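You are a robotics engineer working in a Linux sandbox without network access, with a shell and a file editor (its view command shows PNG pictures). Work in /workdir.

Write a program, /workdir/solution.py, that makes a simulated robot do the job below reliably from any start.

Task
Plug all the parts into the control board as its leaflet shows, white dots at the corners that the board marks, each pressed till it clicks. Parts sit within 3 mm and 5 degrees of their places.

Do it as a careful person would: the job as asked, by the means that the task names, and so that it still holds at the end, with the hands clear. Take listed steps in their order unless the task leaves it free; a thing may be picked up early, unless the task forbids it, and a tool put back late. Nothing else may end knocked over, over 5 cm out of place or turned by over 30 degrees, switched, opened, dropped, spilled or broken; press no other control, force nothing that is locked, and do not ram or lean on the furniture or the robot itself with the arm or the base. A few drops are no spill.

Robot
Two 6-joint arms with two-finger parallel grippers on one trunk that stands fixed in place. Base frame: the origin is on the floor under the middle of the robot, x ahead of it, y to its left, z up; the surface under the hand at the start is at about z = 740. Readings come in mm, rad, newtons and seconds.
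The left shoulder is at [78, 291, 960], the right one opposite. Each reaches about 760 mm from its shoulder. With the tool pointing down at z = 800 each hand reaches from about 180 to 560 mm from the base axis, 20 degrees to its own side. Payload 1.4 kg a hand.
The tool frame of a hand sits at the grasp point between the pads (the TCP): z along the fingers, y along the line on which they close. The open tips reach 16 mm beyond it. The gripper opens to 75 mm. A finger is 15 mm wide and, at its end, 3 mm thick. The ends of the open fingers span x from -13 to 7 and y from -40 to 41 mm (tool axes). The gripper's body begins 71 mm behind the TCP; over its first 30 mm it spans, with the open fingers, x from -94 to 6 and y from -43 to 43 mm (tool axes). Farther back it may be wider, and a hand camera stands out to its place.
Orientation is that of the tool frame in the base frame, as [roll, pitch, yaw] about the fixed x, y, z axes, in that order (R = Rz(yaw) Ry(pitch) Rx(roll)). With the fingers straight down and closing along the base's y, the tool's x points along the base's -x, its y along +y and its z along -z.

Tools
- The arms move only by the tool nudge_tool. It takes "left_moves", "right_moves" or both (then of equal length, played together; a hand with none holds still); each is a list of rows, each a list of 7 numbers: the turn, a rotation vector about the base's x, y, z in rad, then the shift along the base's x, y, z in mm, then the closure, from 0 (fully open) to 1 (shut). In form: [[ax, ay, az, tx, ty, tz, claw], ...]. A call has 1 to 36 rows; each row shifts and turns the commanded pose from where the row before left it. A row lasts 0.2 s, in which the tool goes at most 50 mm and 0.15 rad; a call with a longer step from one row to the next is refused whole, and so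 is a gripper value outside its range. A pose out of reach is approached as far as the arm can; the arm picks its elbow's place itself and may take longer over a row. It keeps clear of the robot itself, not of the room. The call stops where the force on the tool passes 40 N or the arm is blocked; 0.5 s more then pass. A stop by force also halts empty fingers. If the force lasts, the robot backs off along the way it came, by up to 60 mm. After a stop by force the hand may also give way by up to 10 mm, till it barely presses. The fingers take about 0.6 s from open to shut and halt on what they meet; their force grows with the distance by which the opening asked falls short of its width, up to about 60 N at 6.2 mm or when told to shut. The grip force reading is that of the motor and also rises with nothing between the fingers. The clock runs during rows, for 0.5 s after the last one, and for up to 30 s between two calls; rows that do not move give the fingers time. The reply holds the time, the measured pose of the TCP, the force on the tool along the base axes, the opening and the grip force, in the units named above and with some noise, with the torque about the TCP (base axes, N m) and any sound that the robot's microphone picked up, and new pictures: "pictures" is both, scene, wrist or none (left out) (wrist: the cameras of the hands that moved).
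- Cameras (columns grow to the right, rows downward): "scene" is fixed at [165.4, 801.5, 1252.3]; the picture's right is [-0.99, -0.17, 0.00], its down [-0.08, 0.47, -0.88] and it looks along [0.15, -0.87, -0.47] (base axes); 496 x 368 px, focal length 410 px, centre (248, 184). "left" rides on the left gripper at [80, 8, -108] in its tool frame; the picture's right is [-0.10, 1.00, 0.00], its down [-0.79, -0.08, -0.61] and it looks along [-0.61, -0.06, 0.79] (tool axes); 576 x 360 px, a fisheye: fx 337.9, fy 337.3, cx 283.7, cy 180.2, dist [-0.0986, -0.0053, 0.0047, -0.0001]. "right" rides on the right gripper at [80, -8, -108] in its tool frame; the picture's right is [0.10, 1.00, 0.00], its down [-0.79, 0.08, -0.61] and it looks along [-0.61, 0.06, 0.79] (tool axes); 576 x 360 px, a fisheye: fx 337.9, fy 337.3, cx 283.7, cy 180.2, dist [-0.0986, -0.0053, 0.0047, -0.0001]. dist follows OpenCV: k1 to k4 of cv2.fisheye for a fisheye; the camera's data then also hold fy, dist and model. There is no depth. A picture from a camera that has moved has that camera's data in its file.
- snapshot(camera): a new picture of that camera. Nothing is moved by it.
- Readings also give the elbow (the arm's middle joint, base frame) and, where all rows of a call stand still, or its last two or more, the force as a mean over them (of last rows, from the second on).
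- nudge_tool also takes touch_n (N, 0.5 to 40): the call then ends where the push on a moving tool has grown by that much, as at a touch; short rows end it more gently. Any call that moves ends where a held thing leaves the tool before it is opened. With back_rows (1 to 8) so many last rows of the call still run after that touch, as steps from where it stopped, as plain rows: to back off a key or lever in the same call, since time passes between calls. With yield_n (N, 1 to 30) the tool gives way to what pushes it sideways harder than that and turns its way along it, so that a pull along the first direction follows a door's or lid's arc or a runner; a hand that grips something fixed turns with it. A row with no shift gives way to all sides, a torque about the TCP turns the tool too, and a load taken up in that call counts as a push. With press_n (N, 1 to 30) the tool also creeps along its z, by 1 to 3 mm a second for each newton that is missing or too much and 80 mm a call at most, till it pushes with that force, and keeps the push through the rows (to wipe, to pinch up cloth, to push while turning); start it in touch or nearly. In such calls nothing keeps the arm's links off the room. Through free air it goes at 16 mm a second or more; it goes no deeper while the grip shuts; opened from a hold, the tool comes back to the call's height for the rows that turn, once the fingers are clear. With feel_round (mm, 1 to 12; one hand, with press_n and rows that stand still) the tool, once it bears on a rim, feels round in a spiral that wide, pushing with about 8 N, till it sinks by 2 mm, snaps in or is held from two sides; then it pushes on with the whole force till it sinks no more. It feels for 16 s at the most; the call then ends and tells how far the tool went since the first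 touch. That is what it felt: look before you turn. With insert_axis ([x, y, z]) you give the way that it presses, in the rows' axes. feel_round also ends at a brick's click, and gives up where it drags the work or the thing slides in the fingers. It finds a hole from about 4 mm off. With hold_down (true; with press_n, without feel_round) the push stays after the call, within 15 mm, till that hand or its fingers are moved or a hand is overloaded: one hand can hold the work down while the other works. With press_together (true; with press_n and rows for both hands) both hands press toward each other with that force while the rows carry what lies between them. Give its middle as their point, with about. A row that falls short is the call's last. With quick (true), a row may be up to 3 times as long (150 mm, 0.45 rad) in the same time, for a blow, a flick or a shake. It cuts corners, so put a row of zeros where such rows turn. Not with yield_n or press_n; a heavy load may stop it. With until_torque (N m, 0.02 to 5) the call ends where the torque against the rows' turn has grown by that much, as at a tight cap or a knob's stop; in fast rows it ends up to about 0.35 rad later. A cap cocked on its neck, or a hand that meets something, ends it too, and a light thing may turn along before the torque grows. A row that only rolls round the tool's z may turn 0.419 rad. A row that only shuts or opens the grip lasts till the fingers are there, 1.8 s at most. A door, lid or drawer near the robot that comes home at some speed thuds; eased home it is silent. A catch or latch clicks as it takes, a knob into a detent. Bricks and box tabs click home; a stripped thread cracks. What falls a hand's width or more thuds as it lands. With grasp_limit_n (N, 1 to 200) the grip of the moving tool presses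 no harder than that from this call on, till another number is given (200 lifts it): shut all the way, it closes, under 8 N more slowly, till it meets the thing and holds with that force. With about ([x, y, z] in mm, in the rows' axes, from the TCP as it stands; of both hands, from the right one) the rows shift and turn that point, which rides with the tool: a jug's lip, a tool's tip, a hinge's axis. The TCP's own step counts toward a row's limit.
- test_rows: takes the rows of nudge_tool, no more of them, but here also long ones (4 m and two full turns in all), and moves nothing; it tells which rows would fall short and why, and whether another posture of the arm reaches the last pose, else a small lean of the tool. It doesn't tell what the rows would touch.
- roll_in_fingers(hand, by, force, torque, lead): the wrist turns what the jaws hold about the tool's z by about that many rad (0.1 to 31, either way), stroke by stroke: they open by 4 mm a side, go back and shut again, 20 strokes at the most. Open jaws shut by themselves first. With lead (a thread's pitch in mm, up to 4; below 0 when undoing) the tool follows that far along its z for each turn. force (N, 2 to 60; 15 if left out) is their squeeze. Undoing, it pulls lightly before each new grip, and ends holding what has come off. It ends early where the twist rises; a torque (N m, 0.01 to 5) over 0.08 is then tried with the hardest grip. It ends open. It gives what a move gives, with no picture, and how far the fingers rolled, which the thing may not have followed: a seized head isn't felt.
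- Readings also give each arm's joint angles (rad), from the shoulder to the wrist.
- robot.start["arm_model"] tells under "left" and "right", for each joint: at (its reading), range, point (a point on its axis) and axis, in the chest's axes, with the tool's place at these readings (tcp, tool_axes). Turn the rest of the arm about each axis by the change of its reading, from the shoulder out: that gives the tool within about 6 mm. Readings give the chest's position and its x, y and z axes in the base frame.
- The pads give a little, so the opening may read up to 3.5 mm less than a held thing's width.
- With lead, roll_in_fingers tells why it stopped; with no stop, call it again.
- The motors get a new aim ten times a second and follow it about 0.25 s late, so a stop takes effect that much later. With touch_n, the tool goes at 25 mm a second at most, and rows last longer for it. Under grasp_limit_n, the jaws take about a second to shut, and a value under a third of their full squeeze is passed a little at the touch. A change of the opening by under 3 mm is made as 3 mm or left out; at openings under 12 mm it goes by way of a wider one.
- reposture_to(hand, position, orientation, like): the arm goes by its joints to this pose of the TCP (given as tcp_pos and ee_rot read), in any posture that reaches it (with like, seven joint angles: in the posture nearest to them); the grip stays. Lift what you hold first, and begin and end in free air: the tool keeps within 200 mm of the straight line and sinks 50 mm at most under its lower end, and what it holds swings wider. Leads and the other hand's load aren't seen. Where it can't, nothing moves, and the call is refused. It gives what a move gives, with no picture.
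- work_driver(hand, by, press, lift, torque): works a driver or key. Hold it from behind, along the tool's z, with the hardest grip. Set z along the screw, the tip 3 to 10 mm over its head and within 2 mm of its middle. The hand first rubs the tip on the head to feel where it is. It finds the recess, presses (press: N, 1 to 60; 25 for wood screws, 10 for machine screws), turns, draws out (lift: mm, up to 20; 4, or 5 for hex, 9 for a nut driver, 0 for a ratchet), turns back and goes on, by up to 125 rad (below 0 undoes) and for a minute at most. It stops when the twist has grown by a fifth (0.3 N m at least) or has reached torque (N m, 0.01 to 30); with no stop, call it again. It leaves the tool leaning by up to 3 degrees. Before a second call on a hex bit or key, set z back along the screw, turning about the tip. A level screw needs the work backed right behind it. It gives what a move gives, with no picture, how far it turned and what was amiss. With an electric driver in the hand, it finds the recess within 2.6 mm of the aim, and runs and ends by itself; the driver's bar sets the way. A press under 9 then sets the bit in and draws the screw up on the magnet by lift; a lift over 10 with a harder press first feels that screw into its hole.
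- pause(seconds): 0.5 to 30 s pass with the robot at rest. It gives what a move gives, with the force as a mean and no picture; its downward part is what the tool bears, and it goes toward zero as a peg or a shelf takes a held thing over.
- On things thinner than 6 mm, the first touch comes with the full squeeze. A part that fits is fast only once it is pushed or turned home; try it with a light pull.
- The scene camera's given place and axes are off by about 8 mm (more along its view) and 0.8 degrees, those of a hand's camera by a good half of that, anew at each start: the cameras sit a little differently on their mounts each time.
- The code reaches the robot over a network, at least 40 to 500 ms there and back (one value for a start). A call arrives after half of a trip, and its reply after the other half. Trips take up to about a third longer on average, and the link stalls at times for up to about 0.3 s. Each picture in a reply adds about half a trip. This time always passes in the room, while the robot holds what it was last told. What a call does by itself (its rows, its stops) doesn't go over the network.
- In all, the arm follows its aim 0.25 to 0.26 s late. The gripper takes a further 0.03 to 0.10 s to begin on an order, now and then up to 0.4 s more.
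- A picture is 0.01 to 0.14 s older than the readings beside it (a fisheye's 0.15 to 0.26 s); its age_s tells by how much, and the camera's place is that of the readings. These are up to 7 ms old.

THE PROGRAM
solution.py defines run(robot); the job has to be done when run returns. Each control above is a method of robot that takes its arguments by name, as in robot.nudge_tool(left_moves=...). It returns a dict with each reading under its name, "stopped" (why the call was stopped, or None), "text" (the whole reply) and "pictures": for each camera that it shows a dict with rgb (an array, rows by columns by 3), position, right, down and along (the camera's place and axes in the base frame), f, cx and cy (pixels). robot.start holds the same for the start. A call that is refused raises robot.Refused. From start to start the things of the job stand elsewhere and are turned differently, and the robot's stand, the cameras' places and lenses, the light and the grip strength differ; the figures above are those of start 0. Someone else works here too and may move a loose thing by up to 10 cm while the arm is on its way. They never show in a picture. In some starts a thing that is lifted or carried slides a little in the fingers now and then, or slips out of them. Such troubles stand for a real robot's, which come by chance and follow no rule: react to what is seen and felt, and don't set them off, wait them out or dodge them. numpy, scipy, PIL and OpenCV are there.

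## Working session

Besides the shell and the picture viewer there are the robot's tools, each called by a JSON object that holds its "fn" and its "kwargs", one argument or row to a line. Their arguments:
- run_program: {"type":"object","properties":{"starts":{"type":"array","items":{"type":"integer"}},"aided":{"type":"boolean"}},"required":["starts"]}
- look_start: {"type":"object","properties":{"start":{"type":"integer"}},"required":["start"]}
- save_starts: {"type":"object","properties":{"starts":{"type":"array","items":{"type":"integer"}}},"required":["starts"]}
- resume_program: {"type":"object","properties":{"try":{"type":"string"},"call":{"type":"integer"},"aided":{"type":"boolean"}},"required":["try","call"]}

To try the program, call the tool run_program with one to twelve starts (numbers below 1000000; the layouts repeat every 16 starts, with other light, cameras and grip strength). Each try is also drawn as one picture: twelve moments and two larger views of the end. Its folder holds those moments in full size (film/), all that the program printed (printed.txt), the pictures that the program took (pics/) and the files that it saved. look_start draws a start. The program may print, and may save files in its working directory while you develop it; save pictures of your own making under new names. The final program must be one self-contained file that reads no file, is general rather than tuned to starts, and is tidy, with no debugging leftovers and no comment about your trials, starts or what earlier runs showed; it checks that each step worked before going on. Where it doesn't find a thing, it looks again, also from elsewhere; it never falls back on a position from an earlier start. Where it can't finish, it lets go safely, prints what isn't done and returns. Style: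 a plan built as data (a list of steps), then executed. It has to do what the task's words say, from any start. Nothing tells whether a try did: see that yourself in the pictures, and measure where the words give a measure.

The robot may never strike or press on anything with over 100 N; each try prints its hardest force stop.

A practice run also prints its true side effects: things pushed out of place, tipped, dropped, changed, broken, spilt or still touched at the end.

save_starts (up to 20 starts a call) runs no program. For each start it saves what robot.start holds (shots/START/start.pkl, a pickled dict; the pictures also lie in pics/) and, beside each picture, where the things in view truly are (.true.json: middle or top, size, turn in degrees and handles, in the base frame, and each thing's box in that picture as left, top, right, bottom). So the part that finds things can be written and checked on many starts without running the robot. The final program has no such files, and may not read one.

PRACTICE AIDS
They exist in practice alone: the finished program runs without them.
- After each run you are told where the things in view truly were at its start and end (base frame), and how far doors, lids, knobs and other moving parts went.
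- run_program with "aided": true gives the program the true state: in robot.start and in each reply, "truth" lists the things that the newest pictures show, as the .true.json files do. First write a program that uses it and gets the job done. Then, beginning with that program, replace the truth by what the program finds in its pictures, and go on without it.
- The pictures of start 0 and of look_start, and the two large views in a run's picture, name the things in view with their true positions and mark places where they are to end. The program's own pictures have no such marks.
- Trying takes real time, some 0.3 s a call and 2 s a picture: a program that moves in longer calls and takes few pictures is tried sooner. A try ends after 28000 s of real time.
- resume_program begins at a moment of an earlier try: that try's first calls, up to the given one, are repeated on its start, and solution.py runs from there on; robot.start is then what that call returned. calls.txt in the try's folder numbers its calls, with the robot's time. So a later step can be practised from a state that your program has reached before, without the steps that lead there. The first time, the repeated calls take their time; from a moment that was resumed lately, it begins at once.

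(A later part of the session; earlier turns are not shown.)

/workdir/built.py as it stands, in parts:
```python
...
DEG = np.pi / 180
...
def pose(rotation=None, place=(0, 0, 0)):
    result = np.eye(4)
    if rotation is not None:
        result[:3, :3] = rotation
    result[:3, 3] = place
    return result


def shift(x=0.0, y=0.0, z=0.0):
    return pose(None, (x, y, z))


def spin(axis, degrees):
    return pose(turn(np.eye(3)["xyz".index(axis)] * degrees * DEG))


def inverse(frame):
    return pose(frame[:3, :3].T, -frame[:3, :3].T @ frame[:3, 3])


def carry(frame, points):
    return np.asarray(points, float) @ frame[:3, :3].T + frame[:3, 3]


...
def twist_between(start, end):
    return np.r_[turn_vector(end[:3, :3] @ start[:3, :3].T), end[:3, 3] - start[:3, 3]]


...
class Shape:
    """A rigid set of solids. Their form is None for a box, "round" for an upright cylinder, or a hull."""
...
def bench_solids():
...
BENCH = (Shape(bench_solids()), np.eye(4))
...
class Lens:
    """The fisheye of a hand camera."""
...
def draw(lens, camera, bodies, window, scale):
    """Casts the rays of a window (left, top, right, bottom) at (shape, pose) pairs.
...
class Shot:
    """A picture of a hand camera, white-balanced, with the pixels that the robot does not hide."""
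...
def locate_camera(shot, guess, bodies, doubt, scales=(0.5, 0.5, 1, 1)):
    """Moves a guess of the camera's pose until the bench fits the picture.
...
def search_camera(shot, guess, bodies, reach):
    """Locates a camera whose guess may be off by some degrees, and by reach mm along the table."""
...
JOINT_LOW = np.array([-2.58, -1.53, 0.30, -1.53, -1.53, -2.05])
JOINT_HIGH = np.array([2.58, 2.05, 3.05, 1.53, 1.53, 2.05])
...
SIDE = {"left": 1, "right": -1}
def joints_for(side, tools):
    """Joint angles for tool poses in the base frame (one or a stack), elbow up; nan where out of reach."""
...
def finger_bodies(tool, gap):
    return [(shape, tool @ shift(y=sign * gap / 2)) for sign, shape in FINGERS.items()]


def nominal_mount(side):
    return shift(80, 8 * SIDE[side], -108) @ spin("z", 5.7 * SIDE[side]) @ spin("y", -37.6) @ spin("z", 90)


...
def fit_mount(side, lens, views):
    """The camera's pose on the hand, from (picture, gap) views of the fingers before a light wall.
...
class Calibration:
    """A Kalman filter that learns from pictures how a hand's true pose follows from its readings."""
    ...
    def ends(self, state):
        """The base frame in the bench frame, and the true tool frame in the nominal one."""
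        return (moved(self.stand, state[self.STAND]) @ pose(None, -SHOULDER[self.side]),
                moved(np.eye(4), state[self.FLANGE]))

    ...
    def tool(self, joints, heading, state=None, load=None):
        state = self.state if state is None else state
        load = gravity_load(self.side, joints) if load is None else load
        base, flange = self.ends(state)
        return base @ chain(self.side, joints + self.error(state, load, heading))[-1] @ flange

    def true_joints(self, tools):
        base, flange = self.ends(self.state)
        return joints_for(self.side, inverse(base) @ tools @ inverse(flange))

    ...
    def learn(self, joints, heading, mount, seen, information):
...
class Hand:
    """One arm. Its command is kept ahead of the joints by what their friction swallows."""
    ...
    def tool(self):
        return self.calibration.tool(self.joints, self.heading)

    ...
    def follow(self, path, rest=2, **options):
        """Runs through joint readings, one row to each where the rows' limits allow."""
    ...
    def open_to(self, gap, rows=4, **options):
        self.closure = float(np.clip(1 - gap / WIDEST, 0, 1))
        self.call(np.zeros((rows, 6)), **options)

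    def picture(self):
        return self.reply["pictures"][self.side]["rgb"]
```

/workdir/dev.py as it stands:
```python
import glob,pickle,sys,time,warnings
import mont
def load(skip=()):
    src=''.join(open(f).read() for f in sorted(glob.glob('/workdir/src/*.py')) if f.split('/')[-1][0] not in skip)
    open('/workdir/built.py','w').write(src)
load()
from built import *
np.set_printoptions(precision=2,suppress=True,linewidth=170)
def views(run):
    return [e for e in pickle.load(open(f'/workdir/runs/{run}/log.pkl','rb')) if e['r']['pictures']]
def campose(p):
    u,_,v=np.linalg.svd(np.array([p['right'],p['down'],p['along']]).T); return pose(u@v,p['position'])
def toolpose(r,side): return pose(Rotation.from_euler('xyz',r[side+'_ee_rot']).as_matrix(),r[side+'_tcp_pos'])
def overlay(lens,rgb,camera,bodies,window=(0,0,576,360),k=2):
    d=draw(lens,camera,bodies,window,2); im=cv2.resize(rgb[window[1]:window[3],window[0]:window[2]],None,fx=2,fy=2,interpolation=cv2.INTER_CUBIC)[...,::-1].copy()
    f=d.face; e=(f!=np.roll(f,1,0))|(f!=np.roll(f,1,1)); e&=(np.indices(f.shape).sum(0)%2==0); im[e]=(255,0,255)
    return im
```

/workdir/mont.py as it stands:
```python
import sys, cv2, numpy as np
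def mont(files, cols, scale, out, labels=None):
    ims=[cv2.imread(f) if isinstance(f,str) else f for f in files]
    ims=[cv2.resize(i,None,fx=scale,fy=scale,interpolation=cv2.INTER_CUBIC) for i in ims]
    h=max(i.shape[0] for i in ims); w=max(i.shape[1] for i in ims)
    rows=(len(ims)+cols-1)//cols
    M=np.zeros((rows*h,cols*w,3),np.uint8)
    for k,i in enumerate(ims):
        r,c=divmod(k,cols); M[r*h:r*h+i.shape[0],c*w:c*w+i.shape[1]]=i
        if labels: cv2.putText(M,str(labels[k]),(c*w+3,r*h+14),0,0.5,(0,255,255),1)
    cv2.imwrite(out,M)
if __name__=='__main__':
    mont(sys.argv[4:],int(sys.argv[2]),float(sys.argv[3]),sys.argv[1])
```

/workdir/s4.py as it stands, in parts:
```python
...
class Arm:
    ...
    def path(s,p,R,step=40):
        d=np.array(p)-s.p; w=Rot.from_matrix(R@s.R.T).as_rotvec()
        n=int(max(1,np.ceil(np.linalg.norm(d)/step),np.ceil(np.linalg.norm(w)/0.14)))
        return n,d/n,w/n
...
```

```bash
cd /workdir; cat > solution.py <<'E'
import sys; sys.path.insert(0,'/workdir')
from built import *
import pickle,time
cv2.setNumThreads(1)
BOARD=(Shape([s for s in bench_solids() if s[0]=='mat' or (s[3][1]>5 and abs(np.mean(s[2]))<120 and s[1][0]>-80 and s[1][1]<80)]),np.eye(4))
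def att(yaw,pitch): return spin('z',yaw)@spin('y',180-pitch)
def shot(h):
    d=draw(h.lens,h.mount,finger_bodies(np.eye(4),h.gap),(0,0,576,360),.5)
    m=cv2.resize(cv2.dilate((d.face>0).astype(np.uint8),np.ones((3,3))),(576,360))
    vig=np.hypot(*(np.indices((360,576))-np.array([180,284])[:,None,None]))<315
    return Shot(h.lens,h.picture(),(m==0)&vig)
def run(robot):
    log=[]; H=[Hand(robot,s) for s in('left','right')]; mounts={}
    def go(h,q,**k):
        h.follow(np.linspace(h.joints,q,4)[1:],rest=3,**k)
        if h.reply['stopped']: print('stopped',h.reply['stopped'])
    def rec(h,kind,**k): log.append(dict(kind=kind,side=h.side,r=h.reply,heading=h.heading,mount=h.mount,**k))
    park=lambda h:joints_for(h.side,shift(300,400*SIDE[h.side],1030)@att(25*SIDE[h.side],70))
    for h in sorted(H,key=lambda h:-abs(h.reading[1,3])):
        go(h,park(h),pictures='wrist'); v=[(h.picture(),h.gap)]; rec(h,'f'); h.open_to(38,5,pictures='wrist'); v.append((h.picture(),h.gap)); rec(h,'f')
        h.mount,e=fit_mount(h.side,h.lens,v); print(h.side,(twist_between(nominal_mount(h.side),h.mount)/np.repeat([DEG,1],3)).round(1),round(e,2)); h.closure=0.
    place=np.array([480,0,748.])
    for h in H:
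        s=SIDE[h.side]; h.calibration=c=Calibration(h.side,place)
        go(h,joints_for(h.side,shift(400,120*s,990)@att(-20*s,8)),pictures='wrist')
        cam,info,a=search_camera(shot(h),h.tool()@h.mount,[BOARD],160); c.learn(h.joints,h.heading,h.mount,cam,info); rec(h,'v',cam=cam,a=a); A=[a]
        for k,(x,y) in enumerate([(0,40),(130,90),(110,290),(-10,230),(-130,310),(-140,100)]):
            best=None
            for yaw in range(-90,91,10):
                for pitch in range(-10,41,5):
                    R=att(yaw,pitch)@h.mount; ray=R[:3,:3]@[0,-np.sin(.27),np.cos(.27)]
                    T=pose(R[:3,:3],np.array([x,y*s,0])-ray*290)@inverse(h.mount); q=c.true_joints(T)-c.state[:6]
                    if np.isnan(q).any() or min((q-JOINT_LOW).min(),(JOINT_HIGH-q).min())<.1 or T[2,3]<105 or (T[0,3]>60 and pitch<10) or carry(c.ends(c.state)[0],[0,0,0])[0]+250>(T@h.mount)[0,3]+60: continue
                    cost=abs(pitch)+.25*abs(yaw-s*[-40,0,0,-70,-60,-90][k])
                    if best is None or cost<best[0]: best=(cost,q)
            if best is None: print('none',k); continue
            go(h,best[1],pictures='wrist')
            if k==0: cam,info,a=search_camera(shot(h),h.tool()@h.mount,[BOARD],40)
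            else: cam,info,a=locate_camera(shot(h),h.tool()@h.mount,[BOARD],(1,4),(.25,.25,.5,.5,.5,1,1))
            if a>.5 and abs(y)<150: c.learn(h.joints,h.heading,h.mount,cam,info)
            rec(h,'v',cam=h.tool()@h.mount,a=a); A.append(a)
        place=inverse(c.ends(c.state)[0])[:3,3]; print(np.round(A,2),place.round())
        go(h,park(h))
    pickle.dump(log,open('log.pkl','wb'))
E
python3 dev.py
```

```text
(no output)
```

{"fn": "run_program", "kwargs": {
  "starts": [3,5,2]
}}

```text
start 3: the program ran to its end; ended at 68 s after 20 calls; force stops 0; side effects: none; picture: runs/007_start3/film.png
truly, at the start (base frame, mm): processor module middle [631.0, -54.0, 758.0], turned -20.0 degrees; regulator module middle [392.0, -37.0, 757.0], turned 165.0 degrees; receiver module middle [657.0, -8.0, 758.0], turned -45.0 degrees; motor driver middle [323.0, 111.0, 751.0], turned -80.0 degrees; motor driver middle [593.0, -263.0, 756.0], turned 142.0 degrees; plug-in relay middle [664.0, 94.0, 756.0], turned -159.0 degrees; plug-in relay middle [353.0, -115.0, 756.0], turned -25.0 degrees; green blade fuse middle [658.0, -105.0, 752.0], turned 109.0 degrees; orange blade fuse middle [387.0, -324.0, 752.0], turned -136.0 degrees; red blade fuse middle [480.0, -339.0, 752.0], turned 52.0 degrees; two-way terminal block middle [607.0, -300.0, 755.0], turned 97.0 degrees; two-way terminal block middle [359.0, -254.0, 755.0], turned 1.0 degrees; three-way terminal block middle [344.0, -402.0, 755.0], turned -68.0 degrees; four-way terminal block middle [646.0, -266.0, 755.0], turned -83.0 degrees; speed knob middle [528.0, 27.0, 756.0], turned 119.0 degrees; dusting brush middle [390.0, 365.0, 783.0], turned -90.0 degrees
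truly, at the end (base frame, mm): processor module middle [631.0, -54.0, 758.0], turned -20.0 degrees; regulator module middle [392.0, -37.0, 757.0], turned 165.0 degrees; receiver module middle [657.0, -8.0, 758.0], turned -45.0 degrees; motor driver middle [323.0, 111.0, 751.0], turned -80.0 degrees; motor driver middle [593.0, -263.0, 756.0], turned 142.0 degrees; plug-in relay middle [664.0, 94.0, 756.0], turned -159.0 degrees; plug-in relay middle [353.0, -115.0, 756.0], turned -25.0 degrees; green blade fuse middle [658.0, -105.0, 752.0], turned 109.0 degrees; orange blade fuse middle [387.0, -324.0, 752.0], turned -136.0 degrees; red blade fuse middle [480.0, -339.0, 752.0], turned 52.0 degrees; two-way terminal block middle [607.0, -300.0, 755.0], turned 97.0 degrees; two-way terminal block middle [359.0, -254.0, 755.0], turned 1.0 degrees; three-way terminal block middle [344.0, -402.0, 755.0], turned -68.0 degrees; four-way terminal block middle [646.0, -266.0, 755.0], turned -83.0 degrees; speed knob middle [528.0, 27.0, 756.0], turned 119.0 degrees; dusting brush middle [390.0, 365.0, 783.0], turned -90.0 degrees
left [-0.3  1.  -0.1  0.8  0.2  1.5] 0.55
right [-0.2  0.2  0.2  2.  -5.9  0.8] 0.28
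[0.76 0.78 0.82 0.75 0.75 0.68 0.8 ] [ 527. -120.  750.]
[0.79 0.76 0.8  0.77 0.71 0.62 0.79] [ 517. -121.  750.]

start 5: the program ran to its end; ended at 76 s after 20 calls; force stops 0; side effects: none; picture: runs/007_start5/film.png
truly, at the start (base frame, mm): processor module middle [514.0, 83.0, 758.0], turned 104.0 degrees; regulator module middle [418.0, 86.0, 757.0], turned -126.0 degrees; receiver module middle [250.0, 187.0, 758.0], turned 109.0 degrees; motor driver middle [363.0, 146.0, 756.0], turned -22.0 degrees; motor driver middle [297.0, 3.0, 756.0], turned -99.0 degrees; plug-in relay middle [549.0, 226.0, 756.0], turned 89.0 degrees; plug-in relay middle [266.0, -77.0, 756.0], turned 140.0 degrees; green blade fuse middle [238.0, -116.0, 752.0], turned 13.0 degrees; orange blade fuse middle [451.0, -208.0, 752.0], turned -106.0 degrees; red blade fuse middle [267.0, 69.0, 752.0], turned -78.0 degrees; two-way terminal block middle [407.0, -281.0, 755.0], turned -57.0 degrees; two-way terminal block middle [547.0, -256.0, 755.0], turned -16.0 degrees; three-way terminal block middle [354.0, -314.0, 755.0], turned -74.0 degrees; four-way terminal block middle [506.0, -312.0, 755.0], turned -48.0 degrees; speed knob middle [439.0, 223.0, 756.0], turned -22.0 degrees; dusting brush middle [290.0, 415.0, 783.0], turned -90.0 degrees
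truly, at the end (base frame, mm): processor module middle [514.0, 83.0, 758.0], turned 104.0 degrees; regulator module middle [418.0, 86.0, 757.0], turned -126.0 degrees; receiver module middle [250.0, 187.0, 758.0], turned 109.0 degrees; motor driver middle [363.0, 146.0, 756.0], turned -22.0 degrees; motor driver middle [297.0, 3.0, 756.0], turned -99.0 degrees; plug-in relay middle [549.0, 226.0, 756.0], turned 89.0 degrees; plug-in relay middle [266.0, -77.0, 756.0], turned 140.0 degrees; green blade fuse middle [238.0, -116.0, 752.0], turned 13.0 degrees; orange blade fuse middle [451.0, -208.0, 752.0], turned -106.0 degrees; red blade fuse middle [267.0, 69.0, 752.0], turned -78.0 degrees; two-way terminal block middle [407.0, -281.0, 755.0], turned -57.0 degrees; two-way terminal block middle [547.0, -256.0, 755.0], turned -16.0 degrees; three-way terminal block middle [354.0, -314.0, 755.0], turned -74.0 degrees; four-way terminal block middle [506.0, -312.0, 755.0], turned -48.0 degrees; speed knob middle [439.0, 223.0, 756.0], turned -22.0 degrees; alcohol bottle middle [395.0, 420.0, 788.0], turned -90.0 degrees
left [-1.2  0.3 -1.3 -1.7  0.8  1.7] 1.24
right [-0.   0.3  0.  -2.2  1.6  0. ] 0.23
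[0.82 0.8  0.8  0.74 0.74 0.58 0.78] [415. -72. 747.]
[0.74 0.73 0.8  0.77 0.74 0.6  0.77] [411. -64. 751.]

start 2: the program ran to its end; ended at 72 s after 20 calls; force stops 0; side effects: none; picture: runs/007_start2/film.png
truly, at the start (base frame, mm): processor module middle [597.0, 254.0, 749.0], turned -103.0 degrees; regulator module middle [360.0, 219.0, 757.0], turned -177.0 degrees; receiver module middle [290.0, 100.0, 758.0], turned -33.0 degrees; motor driver middle [540.0, 258.0, 756.0], turned 52.0 degrees; motor driver middle [554.0, 126.0, 756.0], turned -60.0 degrees; plug-in relay middle [226.0, 272.0, 752.0], turned 173.0 degrees; plug-in relay middle [530.0, 24.0, 756.0], turned 55.0 degrees; green blade fuse middle [526.0, -77.0, 752.0], turned -122.0 degrees; orange blade fuse middle [239.0, -173.0, 752.0], turned -79.0 degrees; red blade fuse middle [239.0, -87.0, 752.0], turned -176.0 degrees; two-way terminal block middle [341.0, -237.0, 755.0], turned 124.0 degrees; two-way terminal block middle [496.0, -266.0, 755.0], turned 154.0 degrees; three-way terminal block middle [395.0, -250.0, 755.0], turned 46.0 degrees; four-way terminal block middle [440.0, -219.0, 755.0], turned 2.0 degrees; speed knob middle [261.0, 8.0, 756.0], turned 149.0 degrees; control board middle [415.0, -20.0, 768.0], turned -90.0 degrees
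truly, at the end (base frame, mm): processor module middle [597.0, 254.0, 749.0], turned -103.0 degrees; regulator module middle [360.0, 219.0, 757.0], turned -177.0 degrees; receiver module middle [290.0, 100.0, 758.0], turned -33.0 degrees; motor driver middle [540.0, 258.0, 756.0], turned 52.0 degrees; motor driver middle [554.0, 126.0, 756.0], turned -60.0 degrees; plug-in relay middle [226.0, 272.0, 752.0], turned 173.0 degrees; plug-in relay middle [530.0, 24.0, 756.0], turned 55.0 degrees; green blade fuse middle [526.0, -77.0, 752.0], turned -122.0 degrees; orange blade fuse middle [239.0, -173.0, 752.0], turned -79.0 degrees; red blade fuse middle [239.0, -87.0, 752.0], turned -176.0 degrees; two-way terminal block middle [341.0, -237.0, 755.0], turned 124.0 degrees; two-way terminal block middle [496.0, -266.0, 755.0], turned 154.0 degrees; three-way terminal block middle [395.0, -250.0, 755.0], turned 46.0 degrees; four-way terminal block middle [440.0, -219.0, 755.0], turned 2.0 degrees; speed knob middle [261.0, 8.0, 756.0], turned 149.0 degrees; dusting brush middle [290.0, 465.0, 783.0], turned -90.0 degrees
left [-0.1  0.  -0.1 -7.2 -9.   2. ] 0.2
right [ 0.1  0.2 -0.1  3.8 -0.8 -2.3] 0.23
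[0.84 0.81 0.81 0.75 0.71 0.54 0.78] [403. -19. 748.]
[0.8  0.75 0.8  0.79 0.75 0.72 0.79] [428. -15. 745.]
```

```bash
cd /workdir; cat > t.py <<'E'
from dev import *
ims=[]
for s in (3,5):
    V=views(f'007_start{s}'); L=[v for v in V if v['side']=='left']
    ims.append(L[0]['r']['pictures']['left']['rgb'][::-1,::-1,::-1])
V=views('007_start3')
for v in [v for v in V if v['kind']=='v'][:14]:
    p=v['r']['pictures'][v['side']]; ims.append(cv2.resize(overlay(Lens(p),p['rgb'],v['cam'],[BENCH]+finger_bodies(v['cam']@inverse(v['mount']),75))[::-1,::-1],(576,360),interpolation=cv2.INTER_AREA))
mont.mont(ims[:2]+ims[3:9]+ims[11:15],3,1.1,'v/a.png')
E
python3 t.py
```

```text
(no output)
```

View /workdir/v/a.png

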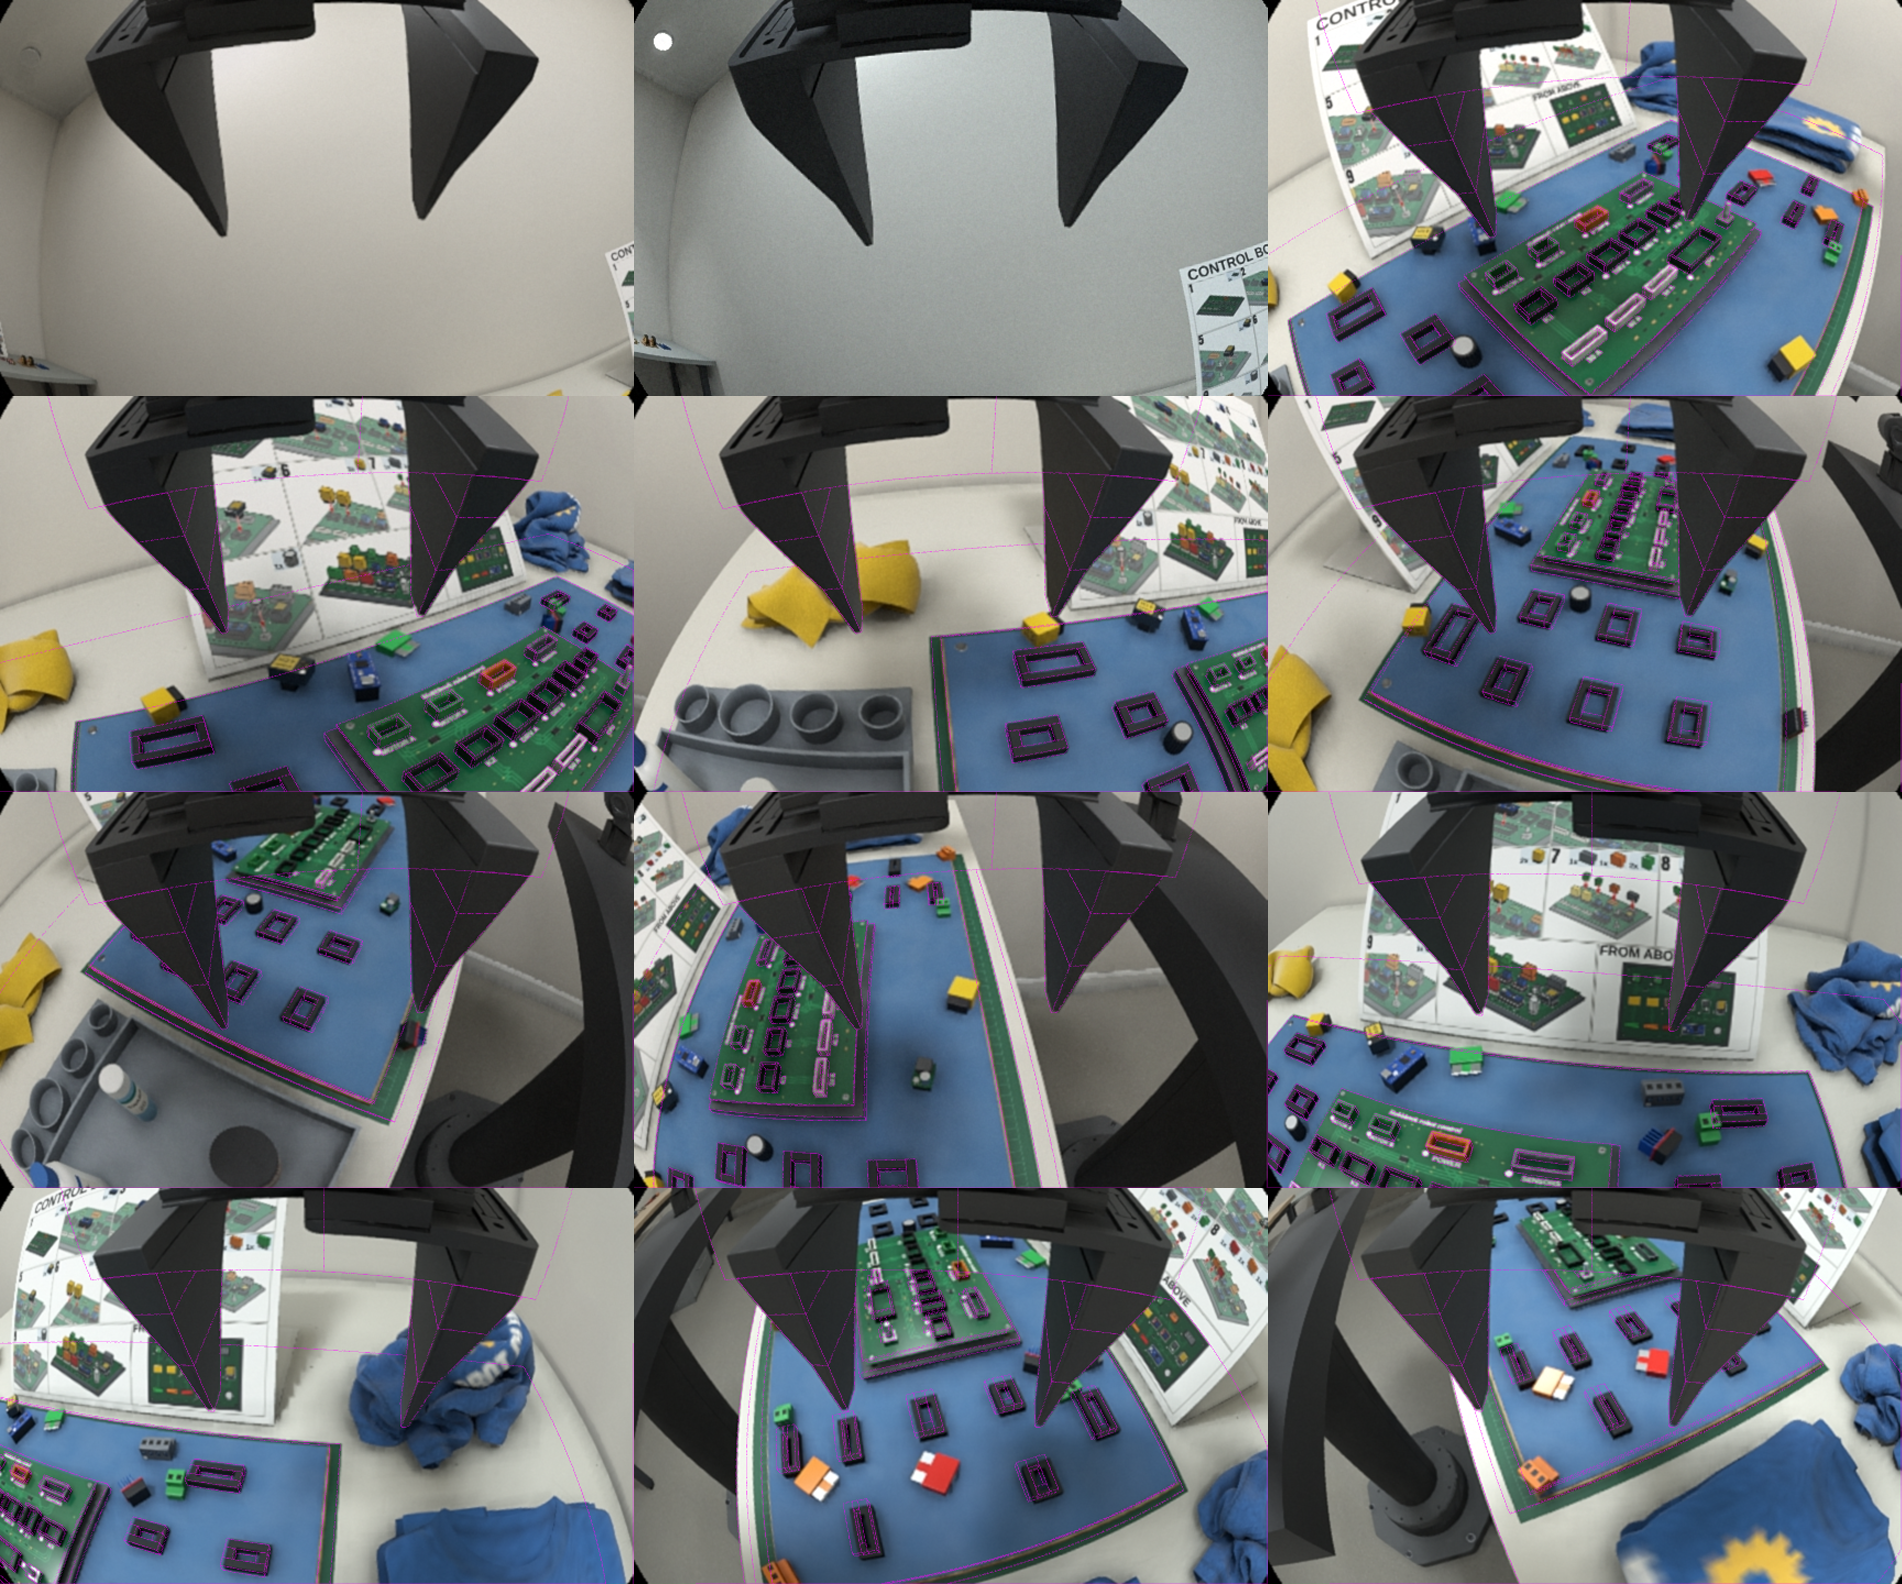

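```bash
cd /workdir; cat > t.py <<'E'
from dev import *
for s in (3,5):
    L=[v for v in views(f'007_start{s}') if v['side']=='left'][:2]
    for v in L:
        p=v['r']['pictures']['left']; g=v['r']['left_finger_gap']
        print(s,g,p['age_s'],[round(fit_mount('left',Lens(p),[(L[0]['r']['pictures']['left']['rgb'],75),(p['rgb'],g+d)])[1],2) for d in (0,.5,1,2,3)])
E
python3 t.py; sed -i 's/h.open_to(38,5,/h.open_to(38,8,/; s/\[BOARD\]/[BENCH]/g; s/ and abs(y)<150//' solution.py
```

```text
3 75.2 0.225 [np.float64(0.26), np.float64(0.82), np.float64(0.91), np.float64(1.64), np.float64(2.62)]
3 38.0 0.256 [np.float64(0.19), np.float64(0.89), np.float64(1.21), np.float64(2.05), np.float64(2.8)]
5 75.0 0.232 [np.float64(1.07), np.float64(0.77), np.float64(1.09), np.float64(1.82), np.float64(2.01)]
5 38.0 0.236 [np.float64(1.24), np.float64(1.69), np.float64(1.18), np.float64(2.19), np.float64(3.11)]
```

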